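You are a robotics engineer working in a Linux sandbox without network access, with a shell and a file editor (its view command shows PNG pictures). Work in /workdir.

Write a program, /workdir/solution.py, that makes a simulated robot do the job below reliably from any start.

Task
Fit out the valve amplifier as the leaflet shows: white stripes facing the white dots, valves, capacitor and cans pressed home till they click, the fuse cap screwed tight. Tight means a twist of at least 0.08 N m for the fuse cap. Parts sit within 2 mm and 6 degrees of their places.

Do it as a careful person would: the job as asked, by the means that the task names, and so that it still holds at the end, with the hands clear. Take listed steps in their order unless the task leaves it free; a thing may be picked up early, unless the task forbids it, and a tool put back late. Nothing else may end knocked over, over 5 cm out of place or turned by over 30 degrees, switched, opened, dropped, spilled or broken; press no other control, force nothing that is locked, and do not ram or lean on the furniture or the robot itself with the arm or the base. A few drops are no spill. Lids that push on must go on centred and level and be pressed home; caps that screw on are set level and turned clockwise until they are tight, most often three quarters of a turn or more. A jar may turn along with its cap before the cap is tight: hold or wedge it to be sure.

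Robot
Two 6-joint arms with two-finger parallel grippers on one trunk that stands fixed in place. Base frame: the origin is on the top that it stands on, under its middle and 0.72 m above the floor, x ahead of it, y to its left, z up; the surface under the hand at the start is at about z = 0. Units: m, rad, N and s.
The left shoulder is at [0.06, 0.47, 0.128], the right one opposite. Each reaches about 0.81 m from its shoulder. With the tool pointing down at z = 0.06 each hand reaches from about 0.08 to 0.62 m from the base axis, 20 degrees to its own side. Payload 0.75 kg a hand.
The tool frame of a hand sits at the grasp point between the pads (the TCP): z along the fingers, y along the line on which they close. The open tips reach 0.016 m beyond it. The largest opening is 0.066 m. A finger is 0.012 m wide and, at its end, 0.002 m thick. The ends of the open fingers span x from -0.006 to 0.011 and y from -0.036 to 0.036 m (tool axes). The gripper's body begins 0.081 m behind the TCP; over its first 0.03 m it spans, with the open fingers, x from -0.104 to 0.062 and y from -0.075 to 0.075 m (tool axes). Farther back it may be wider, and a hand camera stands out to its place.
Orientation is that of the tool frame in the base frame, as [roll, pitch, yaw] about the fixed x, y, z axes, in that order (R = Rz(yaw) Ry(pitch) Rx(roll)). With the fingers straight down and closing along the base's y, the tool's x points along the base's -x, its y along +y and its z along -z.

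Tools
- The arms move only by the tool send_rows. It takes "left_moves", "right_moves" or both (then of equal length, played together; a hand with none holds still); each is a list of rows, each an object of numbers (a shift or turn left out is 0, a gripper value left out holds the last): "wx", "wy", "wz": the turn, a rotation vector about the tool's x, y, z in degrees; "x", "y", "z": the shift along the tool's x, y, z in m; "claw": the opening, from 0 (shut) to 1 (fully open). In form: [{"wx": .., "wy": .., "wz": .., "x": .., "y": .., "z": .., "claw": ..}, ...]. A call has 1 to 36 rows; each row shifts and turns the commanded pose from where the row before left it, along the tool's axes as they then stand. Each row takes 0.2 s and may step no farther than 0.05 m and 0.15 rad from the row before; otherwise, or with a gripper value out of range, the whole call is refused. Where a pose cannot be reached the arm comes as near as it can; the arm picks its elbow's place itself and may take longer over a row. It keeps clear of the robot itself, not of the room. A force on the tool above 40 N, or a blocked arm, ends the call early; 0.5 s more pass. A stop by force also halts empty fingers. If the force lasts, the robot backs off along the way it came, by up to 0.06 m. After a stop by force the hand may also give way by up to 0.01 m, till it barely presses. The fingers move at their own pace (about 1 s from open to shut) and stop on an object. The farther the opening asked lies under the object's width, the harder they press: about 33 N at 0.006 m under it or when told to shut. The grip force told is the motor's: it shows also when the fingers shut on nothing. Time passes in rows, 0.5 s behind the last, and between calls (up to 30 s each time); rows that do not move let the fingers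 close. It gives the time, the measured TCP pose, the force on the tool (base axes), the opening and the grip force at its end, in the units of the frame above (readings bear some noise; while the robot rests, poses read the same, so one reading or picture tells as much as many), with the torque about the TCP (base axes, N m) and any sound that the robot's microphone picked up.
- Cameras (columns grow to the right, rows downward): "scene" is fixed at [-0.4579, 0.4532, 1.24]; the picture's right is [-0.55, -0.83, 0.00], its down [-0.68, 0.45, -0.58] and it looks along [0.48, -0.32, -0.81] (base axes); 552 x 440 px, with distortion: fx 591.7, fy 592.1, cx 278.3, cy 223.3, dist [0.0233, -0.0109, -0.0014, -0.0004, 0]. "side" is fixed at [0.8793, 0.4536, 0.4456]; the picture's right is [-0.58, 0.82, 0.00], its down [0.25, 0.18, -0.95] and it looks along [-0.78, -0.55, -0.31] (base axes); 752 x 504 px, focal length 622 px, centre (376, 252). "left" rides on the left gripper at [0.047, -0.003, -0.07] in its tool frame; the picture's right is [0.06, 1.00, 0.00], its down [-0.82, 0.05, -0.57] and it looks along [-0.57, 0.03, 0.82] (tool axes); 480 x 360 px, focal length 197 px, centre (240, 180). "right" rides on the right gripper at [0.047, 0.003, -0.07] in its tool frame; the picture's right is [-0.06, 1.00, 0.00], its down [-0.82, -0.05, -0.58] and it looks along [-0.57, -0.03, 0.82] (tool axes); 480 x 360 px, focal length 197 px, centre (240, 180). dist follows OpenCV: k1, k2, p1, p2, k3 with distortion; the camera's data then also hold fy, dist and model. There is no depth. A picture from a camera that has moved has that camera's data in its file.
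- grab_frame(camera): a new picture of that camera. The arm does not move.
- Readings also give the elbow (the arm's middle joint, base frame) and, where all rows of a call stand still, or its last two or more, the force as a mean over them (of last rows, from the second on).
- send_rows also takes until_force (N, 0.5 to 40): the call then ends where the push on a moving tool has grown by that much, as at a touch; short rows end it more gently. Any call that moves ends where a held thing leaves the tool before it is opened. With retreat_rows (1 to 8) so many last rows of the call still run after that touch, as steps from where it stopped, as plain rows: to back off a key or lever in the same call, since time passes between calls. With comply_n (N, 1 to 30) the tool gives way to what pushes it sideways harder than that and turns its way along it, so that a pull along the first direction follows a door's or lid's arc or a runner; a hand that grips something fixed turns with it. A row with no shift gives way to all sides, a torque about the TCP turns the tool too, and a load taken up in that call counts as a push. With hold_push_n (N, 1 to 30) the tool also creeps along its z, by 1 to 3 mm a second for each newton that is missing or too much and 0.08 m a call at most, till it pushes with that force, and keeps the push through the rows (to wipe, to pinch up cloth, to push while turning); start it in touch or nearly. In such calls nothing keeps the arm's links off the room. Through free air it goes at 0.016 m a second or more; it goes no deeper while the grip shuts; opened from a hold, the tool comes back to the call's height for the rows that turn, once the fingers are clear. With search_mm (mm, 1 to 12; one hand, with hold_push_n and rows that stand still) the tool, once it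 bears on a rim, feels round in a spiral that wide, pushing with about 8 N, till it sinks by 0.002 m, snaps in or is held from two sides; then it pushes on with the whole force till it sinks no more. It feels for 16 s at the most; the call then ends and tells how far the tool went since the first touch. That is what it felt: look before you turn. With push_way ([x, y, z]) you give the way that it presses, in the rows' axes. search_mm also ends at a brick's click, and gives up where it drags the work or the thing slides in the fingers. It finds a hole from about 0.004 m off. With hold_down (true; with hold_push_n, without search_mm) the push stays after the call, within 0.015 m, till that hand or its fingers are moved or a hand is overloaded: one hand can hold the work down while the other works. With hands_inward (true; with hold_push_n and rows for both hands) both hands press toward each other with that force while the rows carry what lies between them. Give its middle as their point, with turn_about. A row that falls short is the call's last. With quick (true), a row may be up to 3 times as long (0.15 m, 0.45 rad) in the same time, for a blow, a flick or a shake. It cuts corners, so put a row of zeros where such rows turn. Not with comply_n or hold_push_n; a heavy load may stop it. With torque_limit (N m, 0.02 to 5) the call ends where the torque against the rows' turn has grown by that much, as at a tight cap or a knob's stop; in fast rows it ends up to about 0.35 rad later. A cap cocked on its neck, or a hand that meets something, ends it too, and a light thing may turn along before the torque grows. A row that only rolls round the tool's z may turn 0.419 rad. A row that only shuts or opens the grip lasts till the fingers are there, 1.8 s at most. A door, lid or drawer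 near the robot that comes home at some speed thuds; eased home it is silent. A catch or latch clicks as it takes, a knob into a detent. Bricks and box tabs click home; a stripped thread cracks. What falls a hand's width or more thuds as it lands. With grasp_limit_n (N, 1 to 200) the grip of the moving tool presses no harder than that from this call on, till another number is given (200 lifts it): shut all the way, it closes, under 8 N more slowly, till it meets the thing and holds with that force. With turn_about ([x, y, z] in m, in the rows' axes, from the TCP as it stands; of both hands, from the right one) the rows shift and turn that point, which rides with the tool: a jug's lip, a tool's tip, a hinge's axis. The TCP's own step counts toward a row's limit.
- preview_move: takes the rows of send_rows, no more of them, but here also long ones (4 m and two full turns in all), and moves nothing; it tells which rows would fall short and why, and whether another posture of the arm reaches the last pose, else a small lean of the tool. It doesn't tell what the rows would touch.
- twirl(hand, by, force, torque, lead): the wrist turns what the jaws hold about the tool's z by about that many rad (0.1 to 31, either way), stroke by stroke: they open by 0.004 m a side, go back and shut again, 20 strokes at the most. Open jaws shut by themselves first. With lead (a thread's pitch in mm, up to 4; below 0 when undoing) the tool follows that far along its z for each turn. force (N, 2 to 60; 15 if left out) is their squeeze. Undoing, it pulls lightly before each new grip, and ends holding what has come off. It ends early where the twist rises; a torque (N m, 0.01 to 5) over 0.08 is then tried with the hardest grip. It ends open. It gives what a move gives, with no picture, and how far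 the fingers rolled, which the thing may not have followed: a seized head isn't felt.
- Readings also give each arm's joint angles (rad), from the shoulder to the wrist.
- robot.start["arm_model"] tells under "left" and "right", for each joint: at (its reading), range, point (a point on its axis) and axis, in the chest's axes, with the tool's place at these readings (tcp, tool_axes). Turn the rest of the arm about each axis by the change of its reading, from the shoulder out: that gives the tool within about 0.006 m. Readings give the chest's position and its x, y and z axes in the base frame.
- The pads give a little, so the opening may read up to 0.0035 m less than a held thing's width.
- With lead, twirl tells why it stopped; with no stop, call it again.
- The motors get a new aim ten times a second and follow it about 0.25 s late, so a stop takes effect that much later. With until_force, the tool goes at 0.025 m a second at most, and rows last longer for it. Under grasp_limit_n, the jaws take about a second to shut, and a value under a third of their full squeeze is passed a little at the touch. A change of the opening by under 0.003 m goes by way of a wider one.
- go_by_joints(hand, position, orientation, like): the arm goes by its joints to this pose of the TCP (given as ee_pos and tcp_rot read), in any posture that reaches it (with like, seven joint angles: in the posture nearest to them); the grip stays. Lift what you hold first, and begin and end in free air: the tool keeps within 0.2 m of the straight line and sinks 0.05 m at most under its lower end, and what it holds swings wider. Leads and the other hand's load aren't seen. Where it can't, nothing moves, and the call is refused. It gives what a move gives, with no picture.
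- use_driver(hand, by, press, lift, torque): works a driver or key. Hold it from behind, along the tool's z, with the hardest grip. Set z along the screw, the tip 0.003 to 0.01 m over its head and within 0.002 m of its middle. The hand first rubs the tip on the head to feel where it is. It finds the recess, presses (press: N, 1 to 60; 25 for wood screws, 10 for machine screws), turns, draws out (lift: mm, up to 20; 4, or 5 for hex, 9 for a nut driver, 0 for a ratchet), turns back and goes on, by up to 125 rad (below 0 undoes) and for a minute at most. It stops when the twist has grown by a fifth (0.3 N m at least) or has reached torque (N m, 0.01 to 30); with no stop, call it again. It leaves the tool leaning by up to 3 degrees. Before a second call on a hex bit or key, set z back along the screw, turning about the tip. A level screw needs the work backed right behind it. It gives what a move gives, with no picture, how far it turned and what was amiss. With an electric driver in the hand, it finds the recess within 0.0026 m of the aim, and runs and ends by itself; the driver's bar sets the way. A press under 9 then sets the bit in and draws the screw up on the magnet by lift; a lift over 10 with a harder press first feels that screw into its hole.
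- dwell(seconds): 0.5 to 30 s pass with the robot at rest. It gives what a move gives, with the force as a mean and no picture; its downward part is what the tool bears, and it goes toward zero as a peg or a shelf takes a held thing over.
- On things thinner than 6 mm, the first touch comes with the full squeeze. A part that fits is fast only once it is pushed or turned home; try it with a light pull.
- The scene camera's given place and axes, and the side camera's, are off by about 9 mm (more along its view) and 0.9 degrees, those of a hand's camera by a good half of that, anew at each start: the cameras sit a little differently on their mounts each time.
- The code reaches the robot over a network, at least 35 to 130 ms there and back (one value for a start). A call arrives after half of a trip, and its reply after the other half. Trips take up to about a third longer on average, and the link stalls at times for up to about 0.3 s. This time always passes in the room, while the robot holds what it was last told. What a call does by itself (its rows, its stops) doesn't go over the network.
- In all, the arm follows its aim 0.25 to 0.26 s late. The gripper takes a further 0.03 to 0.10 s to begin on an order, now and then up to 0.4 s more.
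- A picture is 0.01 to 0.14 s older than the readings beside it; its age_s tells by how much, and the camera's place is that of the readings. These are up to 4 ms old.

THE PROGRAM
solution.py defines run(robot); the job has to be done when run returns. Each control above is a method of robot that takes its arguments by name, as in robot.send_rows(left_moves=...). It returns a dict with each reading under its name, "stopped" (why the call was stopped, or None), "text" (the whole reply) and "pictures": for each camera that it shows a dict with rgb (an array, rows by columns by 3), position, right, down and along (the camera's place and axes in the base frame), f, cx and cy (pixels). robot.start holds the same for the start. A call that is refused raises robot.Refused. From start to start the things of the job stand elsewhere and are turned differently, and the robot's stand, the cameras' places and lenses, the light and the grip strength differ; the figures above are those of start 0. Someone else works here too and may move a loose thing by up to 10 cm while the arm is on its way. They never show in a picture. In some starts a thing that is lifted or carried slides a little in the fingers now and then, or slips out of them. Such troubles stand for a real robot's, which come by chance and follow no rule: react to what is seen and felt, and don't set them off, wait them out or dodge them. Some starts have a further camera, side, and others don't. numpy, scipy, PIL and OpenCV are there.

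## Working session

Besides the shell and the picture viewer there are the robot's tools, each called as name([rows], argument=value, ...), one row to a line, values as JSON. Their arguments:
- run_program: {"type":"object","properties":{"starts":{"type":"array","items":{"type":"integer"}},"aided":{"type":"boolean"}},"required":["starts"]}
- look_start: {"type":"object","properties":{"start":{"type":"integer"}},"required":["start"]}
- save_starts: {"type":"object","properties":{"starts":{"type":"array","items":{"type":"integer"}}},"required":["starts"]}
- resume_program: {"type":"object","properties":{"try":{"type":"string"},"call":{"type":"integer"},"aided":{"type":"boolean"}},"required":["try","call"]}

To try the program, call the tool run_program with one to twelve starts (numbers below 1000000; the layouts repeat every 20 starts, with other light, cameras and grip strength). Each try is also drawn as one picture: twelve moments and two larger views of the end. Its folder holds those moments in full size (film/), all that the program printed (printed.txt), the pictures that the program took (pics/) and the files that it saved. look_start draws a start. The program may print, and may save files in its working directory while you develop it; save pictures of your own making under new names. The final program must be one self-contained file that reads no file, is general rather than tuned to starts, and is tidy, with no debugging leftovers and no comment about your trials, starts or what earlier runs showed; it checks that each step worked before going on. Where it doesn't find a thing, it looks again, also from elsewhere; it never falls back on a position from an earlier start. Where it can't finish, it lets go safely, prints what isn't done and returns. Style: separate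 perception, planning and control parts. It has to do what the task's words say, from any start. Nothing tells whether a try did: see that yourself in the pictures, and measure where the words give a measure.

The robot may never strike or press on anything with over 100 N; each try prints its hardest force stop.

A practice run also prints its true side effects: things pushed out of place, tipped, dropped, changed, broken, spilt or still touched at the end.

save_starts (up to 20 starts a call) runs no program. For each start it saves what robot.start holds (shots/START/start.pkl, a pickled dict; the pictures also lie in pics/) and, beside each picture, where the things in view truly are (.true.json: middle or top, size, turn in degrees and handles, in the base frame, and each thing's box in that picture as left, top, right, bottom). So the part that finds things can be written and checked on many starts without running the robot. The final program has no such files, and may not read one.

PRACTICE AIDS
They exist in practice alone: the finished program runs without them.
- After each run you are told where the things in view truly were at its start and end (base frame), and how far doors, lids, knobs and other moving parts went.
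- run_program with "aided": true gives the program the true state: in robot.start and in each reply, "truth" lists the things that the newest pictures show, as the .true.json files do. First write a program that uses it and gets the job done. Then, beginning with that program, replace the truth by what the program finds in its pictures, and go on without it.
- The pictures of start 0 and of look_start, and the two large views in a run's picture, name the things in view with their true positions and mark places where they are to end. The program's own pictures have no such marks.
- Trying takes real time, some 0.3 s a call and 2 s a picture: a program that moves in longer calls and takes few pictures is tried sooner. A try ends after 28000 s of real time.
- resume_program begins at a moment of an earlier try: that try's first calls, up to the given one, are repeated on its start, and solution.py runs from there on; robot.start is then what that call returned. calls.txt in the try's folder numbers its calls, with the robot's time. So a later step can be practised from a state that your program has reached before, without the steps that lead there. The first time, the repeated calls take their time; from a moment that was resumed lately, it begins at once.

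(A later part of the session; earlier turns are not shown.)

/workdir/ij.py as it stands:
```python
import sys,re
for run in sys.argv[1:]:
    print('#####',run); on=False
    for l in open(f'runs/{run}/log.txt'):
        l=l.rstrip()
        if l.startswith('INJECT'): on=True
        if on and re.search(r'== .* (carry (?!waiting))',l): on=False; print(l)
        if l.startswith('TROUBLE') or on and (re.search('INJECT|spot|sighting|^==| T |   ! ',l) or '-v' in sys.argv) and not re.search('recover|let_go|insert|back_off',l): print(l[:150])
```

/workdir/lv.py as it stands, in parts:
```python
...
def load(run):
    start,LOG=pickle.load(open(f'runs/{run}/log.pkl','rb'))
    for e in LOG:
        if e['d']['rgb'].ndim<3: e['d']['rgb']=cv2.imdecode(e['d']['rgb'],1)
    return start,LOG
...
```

```bash
cd /workdir && python3 ij.py 032_start2 032_start7 | cut -c1-140
```

```text
##### 032_start2
INJECT capacitor [0.235 0.08  0.116]
TROUBLE t109 slipped
== t112 left search capacitor
        T smoothing capacitor [0.236, 0.131, 0.027] yaw -180.0 tilt 90 (60 mm)
  [13] spot capacitor ext 130
        sighting ev 41 sup 0.70 [0.235 0.13  0.03 ] large board fallen [0.01 1.   0.05]
        sighting ev 36 sup 0.59 [0.235 0.131 0.029] large board fallen [-0.01 -1.   -0.02]
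        sighting ev 7 sup 0.46 [ 0.203 -0.017  0.076] chassis fallen [-0.99  0.1   0.11]
        sighting ev 5 sup 0.54 [0.258 0.213 0.04 ] large board upright [0. 0. 1.]
  [14] spot capacitor ext 15
        sighting ev 33 sup 0.64 [0.234 0.129 0.029] large board fallen [0.   1.   0.04]
        sighting ev 21 sup 0.53 [0.234 0.13  0.029] large board fallen [-0.01 -1.    0.01]
        sighting ev 13 sup 0.49 [0.234 0.117 0.028] large board fallen [-0. -1.  0.]
== t143 left gather capacitor
        T smoothing capacitor [0.237, 0.131, 0.076] yaw -177.0 tilt 90 (49 mm)
== t168 left offer None
        T smoothing capacitor [0.261, -0.02, 0.24] yaw 86.0 tilt 44 (224 mm)
== t177 right accept capacitor
        T smoothing capacitor [0.261, -0.02, 0.237] yaw 86.0 tilt 44 (3 mm)
== t196 right carry waiting capacitor
        T smoothing capacitor [0.234, -0.068, 0.133] yaw 40.0 tilt 2 (118 mm)
        T smoothing capacitor [0.236, -0.066, 0.102] yaw 39.0 tilt 1 (31 mm)
        T smoothing capacitor [0.234, -0.067, 0.085] yaw 39.0 tilt 0 (17 mm)
== t216 right pick capacitor
        T smoothing capacitor [0.234, -0.066, 0.135] yaw 38.0 tilt 0 (50 mm)
== t236 right carry capacitor
INJECT fuse [0.183 0.137 0.111]
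TROUBLE t288 slipped
== t291 left search fuse
        T ceramic fuse [0.182, 0.136, 0.025] yaw -62.0 tilt 0 (48 mm)
  [34] spot fuse ext 130
        sighting ev 17 sup 0.79 [0.185 0.037 0.075] chassis upright [-0.  0.  1.]
        sighting ev 9 sup 0.58 [0.186 0.046 0.062] chassis fallen [-0.09 -1.    0.  ]
        sighting ev 7 sup 0.67 [0.181 0.05  0.062] chassis fallen [ 0.13  0.99 -0.  ]
        sighting ev 7 sup 0.66 [0.204 0.033 0.062] chassis fallen [ 0.98 -0.18  0.  ]
  [35] spot fuse ext 15
        sighting ev 15 sup 0.74 [0.171 0.041 0.018] chassis upright [ 0. -0.  1.]
        sighting ev 14 sup 0.71 [0.184 0.031 0.074] chassis upright [ 0. -0.  1.]
        sighting ev 10 sup 0.60 [0.186 0.05  0.059] chassis fallen [0.02 1.   0.  ]
        sighting ev 7 sup 0.63 [0.198 0.031 0.061] chassis fallen [-0.97  0.24 -0.05]
== t310 left pick fuse
   ! t322 left stopped in row 3 (left hand): the force on the tool passed its limit at 53 N (the readings are from after the stop) heard: No
TROUBLE t322 stopped in row 3 (left hand): the force on the tool passed its limit at 53 N (the readings are from after the stop); the comman
== t324 left pick fuse
   ! t331 left stopped in row 3 (left hand): the force on the tool passed its limit at 44 N (the readings are from after the stop) heard: No
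TROUBLE t331 stopped in row 3 (left hand): the force on the tool passed its limit at 44 N (the readings are from after the stop); the comman
== t333 left pick fuse
   ! t341 left stopped in row 3 (left hand): the force on the tool passed its limit at 49 N (the readings are from after the stop) heard: No
TROUBLE t341 stopped in row 3 (left hand): the force on the tool passed its limit at 49 N (the readings are from after the stop); the comman
== t344 left pick fuse
TROUBLE t345 the fuse isn't where it was
== t345 left pick fuse cap
        T fuse cap [0.184, 0.216, 0.071] yaw -90.0 tilt 0 (49 mm)
INJECT fuse cap [0.18  0.214 0.125]
   ! t370 left  heard: thud F [0.6, -1.0, -3.2] Tz -0.03 w 31.2 p [0.1792, 0.2136, 0.1527]
TROUBLE t373 slipped
== t376 left search fuse cap
        T fuse cap [0.181, 0.219, 0.022] yaw -90.0 tilt 0 (49 mm)
  [43] spot fuse cap ext 130
        sighting ev 24 sup 0.82 [0.181 0.217 0.023] large board upright [-0.  0.  1.]
        sighting ev 24 sup 0.81 [0.18  0.217 0.023] large board upright [-0.  0.  1.]
        sighting ev 6 sup 0.52 [0.192 0.084 0.014] large board fallen [-1.    0.07 -0.01]
        sighting ev 6 sup 0.55 [0.319 0.229 0.023] large board fallen [-0.04  1.   -0.09]
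  [44] spot fuse cap ext 15
        sighting ev 17 sup 0.69 [0.179 0.217 0.023] large board upright [-0.  0.  1.]
== t396 left pick fuse cap
        T fuse cap [0.181, 0.219, 0.07] yaw -90.0 tilt 0 (48 mm)
== t416 left carry fuse cap
INJECT preamp valve [ 0.19  -0.34   0.109]
   ! t575 right  heard: thud F [1.8, 0.1, -1.4] Tz 0.0 w 26.6 p [0.193, -0.3398, 0.1532]
   ! t578 right  heard: crash F [-1.6, -0.8, -2.0] Tz 0.0 w 0.0 p [0.1933, -0.34, 0.1828]
TROUBLE t578 slipped
== t581 right search preamp valve
        T preamp valve [4.115, 10.8, -60.708] yaw 124.0 tilt 53 (61932 mm)
  [63] spot preamp valve ext 130
        sighting ev 7 sup 0.50 [ 0.18  -0.201  0.071] chassis fallen [-0.92  0.39 -0.  ]
        sighting ev 6 sup 0.46 [ 0.161 -0.22   0.071] chassis fallen [-0.16 -0.97 -0.19]
        sighting ev 5 sup 0.58 [ 0.193 -0.219  0.087] chassis upright [-0.  0.  1.]
        sighting ev 4 sup 0.52 [ 0.19  -0.216  0.071] chassis fallen [ 0.09  1.   -0.03]
  [64] spot preamp valve ext 15
        sighting ev 10 sup 0.59 [ 0.17  -0.206  0.067] chassis fallen [-0.99  0.12 -0.  ]
== t604 right gather preamp valve
TROUBLE t604 the preamp valve lies where the hand has no room
== t609 right gather preamp valve
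TROUBLE t609 the preamp valve lies where the hand has no room
== t609 right gather preamp valve
TROUBLE t609 the preamp valve lies where the hand has no room
== t609 right gather preamp valve
TROUBLE t609 the preamp valve lies where the hand has no room
== t609 right pick can
        T screening can [0.201, -0.412, 0.091] yaw -86.0 tilt 0 (50 mm)
INJECT can [ 0.2   -0.238  0.139]
TROUBLE t634 slipped
== t636 right search can
        T screening can [0.207, -0.236, 0.088] yaw -87.0 tilt 0 (176 mm)
  [68] spot can ext 130
        sighting ev 35 sup 0.82 [ 0.203 -0.235  0.091] chassis upright [ 0. -0.  1.]
        sighting ev 33 sup 0.79 [ 0.203 -0.235  0.091] chassis upright [ 0. -0.  1.]
        sighting ev 19 sup 0.59 [ 0.202 -0.231  0.075] chassis fallen [ 0.02 -0.99 -0.12]
        sighting ev 18 sup 0.66 [ 0.169 -0.337  0.025] small board fallen [-0.09  1.   -0.01]
  [69] spot can ext 15
        sighting ev 12 sup 0.51 [ 0.202 -0.237  0.088] chassis upright [0. 0. 1.]
        sighting ev 4 sup 0.53 [ 0.187 -0.231  0.073] chassis fallen [ 0.99 -0.15  0.02]
  [70] spot can ext 130
        sighting ev 37 sup 0.86 [ 0.205 -0.237  0.093] chassis upright [ 0. -0.  1.]
        sighting ev 37 sup 0.86 [ 0.205 -0.237  0.093] chassis upright [ 0. -0.  1.]
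        sighting ev 36 sup 0.85 [ 0.205 -0.237  0.093] chassis upright [ 0. -0.  1.]
        sighting ev 10 sup 0.56 [ 0.222 -0.237  0.077] chassis fallen [-0.98  0.2   0.01]
  [71] spot can ext 130
        sighting ev 32 sup 0.72 [ 0.183 -0.318  0.025] small board fallen [-1.   -0.06  0.06]
        sighting ev 26 sup 0.89 [ 0.207 -0.1    0.076] chassis fallen [-0.99  0.13  0.02]
        sighting ev 19 sup 0.60 [ 0.204 -0.236  0.092] chassis upright [ 0. -0.  1.]
        sighting ev 8 sup 0.53 [ 0.183 -0.317  0.025] small board fallen [ 1.    0.09 -0.02]
  [72] spot can ext 15
  [73] spot can ext 15
  [74] spot can ext 130
        sighting ev 20 sup 0.65 [ 0.205 -0.238  0.091] chassis upright [-0. -0.  1.]
        sighting ev 4 sup 0.50 [ 0.218 -0.238  0.077] chassis fallen [-0.99 -0.14 -0.03]
        sighting ev 2 sup 0.46 [ 0.289 -0.156  0.091] chassis upright [-0. -0.  1.]
  [75] spot can ext 15
        sighting ev 12 sup 0.60 [ 0.203 -0.236  0.088] chassis upright [0. 0. 1.]
        sighting ev 7 sup 0.48 [ 0.221 -0.236  0.072] chassis fallen [-0.99  0.17  0.01]
== t747 right pick can
        T screening can [0.208, -0.236, 0.137] yaw -87.0 tilt 0 (49 mm)
== t770 right carry left can
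##### 032_start7
INJECT capacitor [0.163 0.108 0.142]
TROUBLE t109 slipped
== t110 left search capacitor
        T smoothing capacitor [0.045, -0.042, 0.017] yaw 141.0 tilt 90 (362 mm)
  [13] spot capacitor ext 130
  [14] spot capacitor ext 130
  [15] spot capacitor ext 130
        sighting ev 15 sup 0.63 [0.201 0.155 0.032] chassis upright [0. 0. 1.]
  [16] spot capacitor ext 15
        sighting ev 8 sup 0.53 [0.199 0.151 0.085] chassis upright [ 0. -0.  1.]
        sighting ev 7 sup 0.53 [0.214 0.155 0.015] chassis fallen [0.97 0.23 0.02]
        sighting ev 6 sup 0.53 [0.206 0.155 0.016] chassis fallen [-0.93 -0.37 -0.02]
        sighting ev 5 sup 0.47 [0.216 0.155 0.029] chassis upright [ 0. -0.  1.]
  [17] spot capacitor ext 130
        sighting ev 10 sup 0.49 [0.174 0.127 0.088] chassis upright [-0.  0.  1.]
        sighting ev 7 sup 0.47 [0.119 0.058 0.077] chassis fallen [-0.99 -0.14  0.05]
        sighting ev 5 sup 0.50 [0.21  0.075 0.078] chassis fallen [-0.06  0.98 -0.17]
  [18] spot capacitor ext 15
        sighting ev 3 sup 0.48 [0.182 0.123 0.076] chassis fallen [-0.11  0.99 -0.03]
  [19] spot capacitor ext 15
        sighting ev 14 sup 0.48 [0.125 0.058 0.072] chassis fallen [-0.99 -0.13 -0.06]
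  [20] spot capacitor ext 15
  [21] spot capacitor ext 130
TROUBLE t236 the capacitor can't be found
== t236 left search capacitor
  [22] spot capacitor ext 130
  [23] spot capacitor ext 130
        sighting ev 10 sup 0.62 [0.214 0.127 0.088] chassis upright [-0.  0.  1.]
        sighting ev 5 sup 0.45 [0.327 0.242 0.041] large board upright [-0.  0.  1.]
        sighting ev 4 sup 0.46 [0.337 0.335 0.041] large board upright [-0.  0.  1.]
  [24] spot capacitor ext 15
  [25] spot capacitor ext 15
        sighting ev 6 sup 0.74 [0.335 0.237 0.04 ] large board upright [-0.  0.  1.]
== t317 left pick capacitor
TROUBLE t327 the capacitor isn't where it was
== t332 left search capacitor
  [28] spot capacitor ext 130
        sighting ev 9 sup 0.50 [0.269 0.335 0.04 ] large board upright [0. 0. 1.]
  [29] spot capacitor ext 15
  [30] spot capacitor ext 130
        sighting ev 12 sup 0.54 [0.224 0.155 0.076] chassis fallen [ 0.12 -0.99  0.08]
        sighting ev 7 sup 0.56 [0.342 0.235 0.041] large board upright [0. 0. 1.]
  [31] spot capacitor ext 15
  [32] spot capacitor ext 15
  [33] spot capacitor ext 130
  [34] spot capacitor ext 130
        sighting ev 7 sup 0.65 [0.331 0.318 0.041] large board upright [0. 0. 1.]
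  [35] spot capacitor ext 15
        sighting ev 3 sup 0.53 [0.342 0.316 0.04 ] large board upright [-0. -0.  1.]
  [36] spot capacitor ext 130
TROUBLE t458 the capacitor can't be found
== t481 right search capacitor
  [37] spot capacitor ext 130
        sighting ev 48 sup 0.83 [ 0.043 -0.046  0.021] chassis fallen [ 0.62  0.78 -0.02]
        sighting ev 18 sup 0.61 [ 0.075 -0.009  0.022] chassis fallen [-0.66 -0.75 -0.04]
        sighting ev 15 sup 0.63 [ 0.05  -0.045  0.02 ] chassis fallen [-0.63 -0.77 -0.11]
        sighting ev 13 sup 0.46 [ 0.046 -0.029  0.022] chassis fallen [ 0.75 -0.66 -0.01]
  [38] spot capacitor ext 15
        sighting ev 30 sup 0.61 [ 0.044 -0.044  0.021] chassis fallen [0.62 0.78 0.08]
        sighting ev 23 sup 0.54 [ 0.045 -0.044  0.02 ] chassis fallen [-0.62 -0.78 -0.  ]
== t521 left gather capacitor
TROUBLE t539 the capacitor isn't in the fingers
== t539 left pick fuse
        T ceramic fuse [0.194, 0.242, 0.076] yaw -92.0 tilt 0 (51 mm)
INJECT fuse [0.175 0.215 0.138]
   ! t564 left  heard: thud F [-0.4, 0.3, 0.2] Tz 0.0 w 11.7 p [0.1784, 0.2138, 0.1783]
TROUBLE t567 slipped
== t568 left search fuse
        T ceramic fuse [0.174, 0.201, 0.012] yaw -25.0 tilt 90 (79 mm)
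  [44] spot fuse ext 130
        sighting ev 10 sup 0.69 [0.171 0.2   0.014] large board fallen [-0.41 -0.91  0.01]
        sighting ev 10 sup 0.67 [0.171 0.2   0.014] large board fallen [ 0.42  0.91 -0.01]
        sighting ev 9 sup 0.80 [0.166 0.149 0.06 ] chassis fallen [ 0.12 -0.99  0.03]
        sighting ev 9 sup 0.82 [0.161 0.195 0.018] large board upright [-0.  0.  1.]
  [45] spot fuse ext 15
        sighting ev 10 sup 0.63 [0.171 0.202 0.011] large board fallen [ 0.42  0.91 -0.02]
        sighting ev 9 sup 0.60 [0.171 0.203 0.011] large board fallen [-0.41 -0.91  0.01]
        sighting ev 5 sup 0.51 [0.19  0.206 0.013] large board fallen [ 0.86 -0.5   0.05]
        sighting ev 5 sup 0.50 [0.189 0.205 0.013] large board fallen [-0.83  0.55 -0.04]
== t585 left gather fuse
TROUBLE t585 the fuse lies where the hand has no room
== t591 left gather fuse
TROUBLE t591 the fuse lies where the hand has no room
== t591 left gather fuse
TROUBLE t591 the fuse lies where the hand has no room
== t591 left gather fuse
TROUBLE t591 the fuse lies where the hand has no room
== t591 left pick fuse cap
        T fuse cap [0.197, 0.321, 0.07] yaw -92.0 tilt 0 (48 mm)
INJECT fuse cap [0.194 0.321 0.121]
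   ! t610 left  heard: thud F [-1.1, 1.6, -1.1] Tz 0.0 w 30.6 p [0.194, 0.3205, 0.1511]
TROUBLE t613 slipped
== t617 left search fuse cap
        T fuse cap [0.197, 0.322, 0.022] yaw -92.0 tilt 0 (48 mm)
  [49] spot fuse cap ext 130
        sighting ev 25 sup 0.83 [0.195 0.321 0.025] large board upright [-0.  0.  1.]
        sighting ev 12 sup 0.71 [0.267 0.343 0.024] large board fallen [-0.91  0.41 -0.02]
        sighting ev 12 sup 0.70 [0.266 0.339 0.024] large board fallen [ 0.92 -0.39  0.02]
        sighting ev 11 sup 0.55 [0.196 0.322 0.024] large board fallen [-1.   -0.02  0.06]
  [50] spot fuse cap ext 15
        sighting ev 15 sup 0.65 [0.195 0.321 0.023] large board upright [ 0. -0.  1.]
== t639 left pick fuse cap
        T fuse cap [0.198, 0.322, 0.071] yaw -91.0 tilt 0 (49 mm)
== t663 left carry fuse cap
INJECT preamp valve [ 0.149 -0.044  0.133]
TROUBLE t825 slipped
== t827 right search preamp valve
        T preamp valve [0.191, -0.031, 0.067] yaw -163.0 tilt 90 (211 mm)
  [69] spot preamp valve ext 130
        sighting ev 19 sup 0.73 [ 0.187 -0.025  0.069] chassis fallen [ 0.32 -0.94 -0.12]
        sighting ev 18 sup 0.92 [ 0.189 -0.032  0.068] chassis fallen [-0.3   0.95  0.01]
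        sighting ev 16 sup 0.68 [ 0.207 -0.039  0.068] chassis fallen [-1.    0.   -0.02]
        sighting ev 13 sup 0.64 [ 0.203 -0.06   0.069] chassis fallen [-0.62  0.78  0.09]
  [70] spot preamp valve ext 15
        sighting ev 20 sup 0.75 [ 0.191 -0.032  0.067] chassis fallen [-0.32  0.95  0.04]
        sighting ev 20 sup 0.74 [ 0.207 -0.027  0.068] chassis fallen [-0.94 -0.3  -0.16]
        sighting ev 14 sup 0.64 [ 0.189 -0.025  0.065] chassis fallen [ 0.27 -0.96  0.11]
        sighting ev 7 sup 0.48 [ 0.183 -0.031  0.084] chassis upright [0. 0. 1.]
== t853 left gather preamp valve
TROUBLE t853 the preamp valve lies where the hand has no room
== t853 left gather preamp valve
TROUBLE t853 the preamp valve lies where the hand has no room
== t853 left gather preamp valve
TROUBLE t853 the preamp valve lies where the hand has no room
== t853 left gather preamp valve
TROUBLE t853 the preamp valve lies where the hand has no room
== t854 right pick can
        T screening can [0.203, -0.309, 0.091] yaw -91.0 tilt 0 (50 mm)
INJECT can [ 0.2   -0.308  0.096]
TROUBLE t878 slipped
== t881 right search can
        T screening can [0.203, -0.307, 0.041] yaw -91.0 tilt 0 (50 mm)
  [74] spot can ext 130
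        sighting ev 56 sup 0.96 [ 0.202 -0.307  0.042] small board upright [ 0. -0.  1.]
        sighting ev 56 sup 0.95 [ 0.202 -0.307  0.042] small board upright [ 0. -0.  1.]
        sighting ev 56 sup 0.95 [ 0.202 -0.307  0.042] small board upright [ 0. -0.  1.]
        sighting ev 13 sup 0.57 [ 0.247 -0.329  0.026] small board fallen [-0.98  0.18 -0.06]
  [75] spot can ext 15
        sighting ev 44 sup 0.87 [ 0.201 -0.307  0.041] small board upright [-0.  0.  1.]
        sighting ev 6 sup 0.49 [ 0.187 -0.308  0.024] small board fallen [-1.   -0.02  0.01]
== t906 right pick can
        T screening can [0.203, -0.307, 0.09] yaw -91.0 tilt 1 (49 mm)
== t923 right carry left can
```

```bash
cd /workdir && grep -n "def search" -A22 src_v4/70_hand.py; grep -n "def recover" -A16 src_v4/70_hand.py; grep -n "def spot\|def find_part\|def search_part\|def locate" -A25 src_v4/40_scene.py; python3 lv.py 032_start2 34 35 64 69 -c 2 -s 1.5
```

```text
80:    def search(self, part):
81-        """Looks for a lost part from above, then closely at each likely spot; next time it looks elsewhere."""
82-        self.find(part.host)
83-        last, (x, y) = (part.host, part.place), self.eye.where(part)[:2, 3]
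84-        self.searches += 1
85-        tried = []
86-        for view in self.views(min(x + 0.03, 0.32), y, self.searches - 1):
87-            for host, place in self.eye.spot(part, self.follow(last[0], view))[:3]:
88-                if all(host is not other or norm(place[:2, 3] - at) > 8 * MM for other, at in tried):
89-                    tried.append((host, place[:2, 3]))
90-                    part.put(host, place)
91-                    self.find(host)
92-                    self.travel(self.over(part, clearing(part.kind) + 25 * MM))
93-                    if self.eye.check_standing(part, self.follow(host, self.eye.look()), 0.5):
94-                        return
95-                    part.lose(*last)
96-        part.lose(*((self.chassis, shift(z=DECK * MM)) if part.host is part.board else (part.board, part.home)))
97-        raise Trouble(f"the {part.kind.name} can't be found")
98-
99-    def follow(self, fixture, view):
100-        if not self.eye.follow(fixture, view):
101-            raise Trouble(f"the {fixture.name} isn't where it was")
102-        return view
32:    def recover(self):
33-        """Gets clear after a setback, keeping hold of the load if it is still in the fingers."""
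34-        if self.load:
35-            self.fumbles += 1
36-            self.arm.grip(0)
37-            if self.arm.opening < 2 * MM:
38-                self.load.lose(*self.eye.ground(self.arm.tool[:3, 3]))
39-        elif self.arm.shut and self.arm.opening > 2 * MM:
40-            self.arm.grip(self.arm.opening + 15 * MM)
41-        if self.arm.tool[2, 3] < 0.19:
42-            self.arm.rise(shift(z=min(0.07, 0.2 - self.arm.tool[2, 3])) @ self.arm.tool)
43-
44-    # Looking
45-
46-    def views(self, x, y, first=0):
47-        """Looks down on a spot from one pose after another."""
48-        poses = survey_poses(x, y)
246:    def spot(self, part, view):
247-        """Fixtures and places on them or on the table where a lost part may stand, the likeliest first."""
248-        layout, kind, last = self.layout(), part.kind, self.where(part)
249-        table = layout[part.host] @ shift(*part.place[:2, 3])
250-        taken = [(self.where(p)[:2, 3], p.kind.radius) for f in layout for p in f.parts if not p.lost]
251-        found = []
252-        for level in BOARD / 2, DECK:
253-            plane = table @ shift(z=level * MM)
254-            for guess in search_plane(view, [(kind.shape, np.eye(4))], plane, 0.13, 2.5 * MM, keep=10):
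255-                host, place = self.ground(guess[:3, 3])
256-                fit = self._fit_part(part, view, layout[host] @ place, spread([4 * MM, 4 * MM, 0], 0))
257-                place = inverse(layout[host]) @ fit.pose
258-                free = all(norm(fit.pose[:2, 3] - at) > 0.8 * (radius + kind.radius) for at, radius in taken)
259-                near = norm((fit.pose - last)[:2, 3]) < 0.14 and place[1, 3] < host.room
260-                if free and near and fit.count > 15 and fit.support > 0.45:
261-                    found.append(((fit.support - 0.45) * fit.count, host, place))
262-        return [(host, place) for _, host, place in sorted(found, key=lambda entry: -entry[0])]
263-
264-    def _refine(self, part, fit, support):
265-        if fit.support > support:
266-            part.place = part.place @ inverse(self.where(part)) @ fit.pose
267-        return fit.support > support
268-
269-    def check_standing(self, part, view, support=0.42):
270-        """Refines the place of a standing part; False if less than that share of its edges shows there."""
271-        lever = adjoint(inverse(part.place))
```

View /workdir/v/a.png

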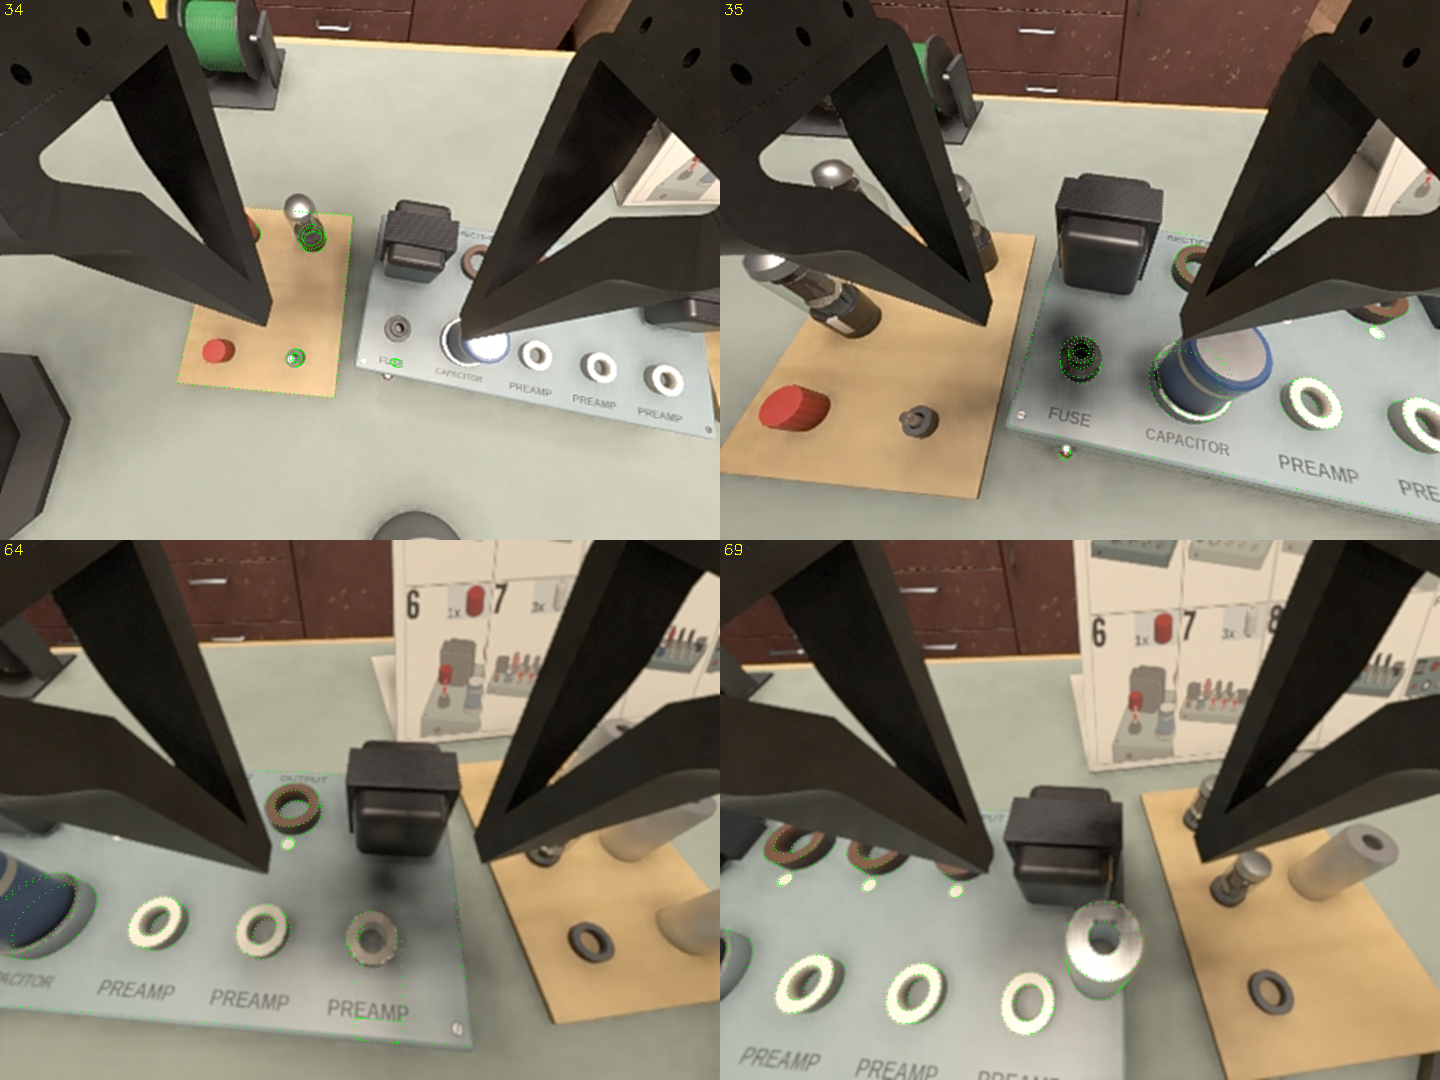

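```bash
cd /workdir && for d in runs/02[2-9]_*; do if [ -f $d/log.txt ] && ! grep -q INJECT $d/log.txt; then grep -H TROUBLE $d/log.txt | cut -c1-170; else grep -H Setback $d/printed.txt | grep -v slipped | cut -c1-170; fi; done | head -60
```

```text
runs/022_start976419/log.txt:TROUBLE t343 the fuse cap isn't where it was
runs/023_start318990/printed.txt:Setback: the capacitor isn't where it was.
runs/023_start451728/printed.txt:Setback: stopped in row 1 (left hand): the held thing left the tool; the commanded pose is now the measured one.
runs/023_start614321/printed.txt:Setback: the capacitor doesn't sit in the fingers as it did.
runs/023_start614321/printed.txt:Setback: the capacitor doesn't sit in the fingers as it did.
runs/023_start940584/printed.txt:Setback: the fuse cap isn't where it was.
runs/025_start172233/log.txt:TROUBLE t304 the fuse cap isn't where it was
runs/025_start327675/log.txt:TROUBLE t802 the can isn't where it was
runs/025_start904664/log.txt:TROUBLE t143 stopped in row 8 (right hand): the held thing left the tool; the commanded pose is now the measured one
runs/027_start451728/log.txt:TROUBLE t661 the fuse cap isn't where it was
runs/028_start3/printed.txt:Setback: the rectifier has slid down in the fingers.
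runs/028_start3/printed.txt:Setback: the output valve has slid down in the fingers.
runs/028_start3/printed.txt:Setback: the capacitor has slid down in the fingers.
runs/028_start3/printed.txt:Setback: the preamp valve has slid down in the fingers.
runs/028_start3/printed.txt:Setback: the can has slid down in the fingers.
runs/028_start8/printed.txt:Setback: the rectifier has slid down in the fingers.
runs/028_start8/printed.txt:Setback: the output valve has slid down in the fingers.
runs/028_start8/printed.txt:Setback: the capacitor has slid down in the fingers.
runs/028_start8/printed.txt:Setback: the preamp valve has slid down in the fingers.
runs/028_start8/printed.txt:Setback: the can has slid down in the fingers.
runs/029_start200061/log.txt:TROUBLE t89 stopped in row 5 (left hand): the held thing left the tool; the commanded pose is now the measured one
runs/029_start300082/log.txt:TROUBLE t96 stopped in row 8 (left hand): the held thing left the tool; the commanded pose is now the measured one
runs/029_start300082/log.txt:TROUBLE t164 the rectifier can't be found
runs/029_start300082/log.txt:TROUBLE t204 the rectifier isn't where it was
runs/029_start300082/log.txt:TROUBLE t243 the rectifier isn't where it was
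runs/029_start300082/log.txt:TROUBLE t275 the rectifier isn't where it was
runs/029_start300082/log.txt:TROUBLE t297 the rectifier isn't where it was
runs/029_start300082/log.txt:TROUBLE t337 the rectifier isn't where it was
runs/029_start300082/log.txt:TROUBLE t381 the rectifier isn't where it was
runs/029_start800187/log.txt:TROUBLE t366 the fuse cap isn't where it was
runs/029_start800187/log.txt:TROUBLE t548 the fuse cap isn't in the fingers
```

```bash
cd /workdir && cat > mv.py <<'E'
from lv import *
ims=[]
for run,F in ('022_start976419','large board'),('025_start172233','large board'),('027_start451728','large board'),('029_start800187','large board'),('025_start327675','small board'):
    start,LOG=load(run); ks=[k for k,e in enumerate(LOG) if e.get('F')==F]
    row=[]
    for k in (ks[0],ks[1],ks[5]):
        im=LOG[k]['d']['rgb'][::-1,::-1,::-1].copy(); cv2.putText(im,'%s %d t%.0f'%(run,k,LOG[k]['r']['clock']),(3,14),0,0.5,(0,255,255),1); row.append(cv2.resize(im,None,fx=.8,fy=.8))
    ims.append(np.hstack(row))
cv2.imwrite('v/a.png',np.vstack(ims))
E
python3 mv.py
```

```text
(no output)
```

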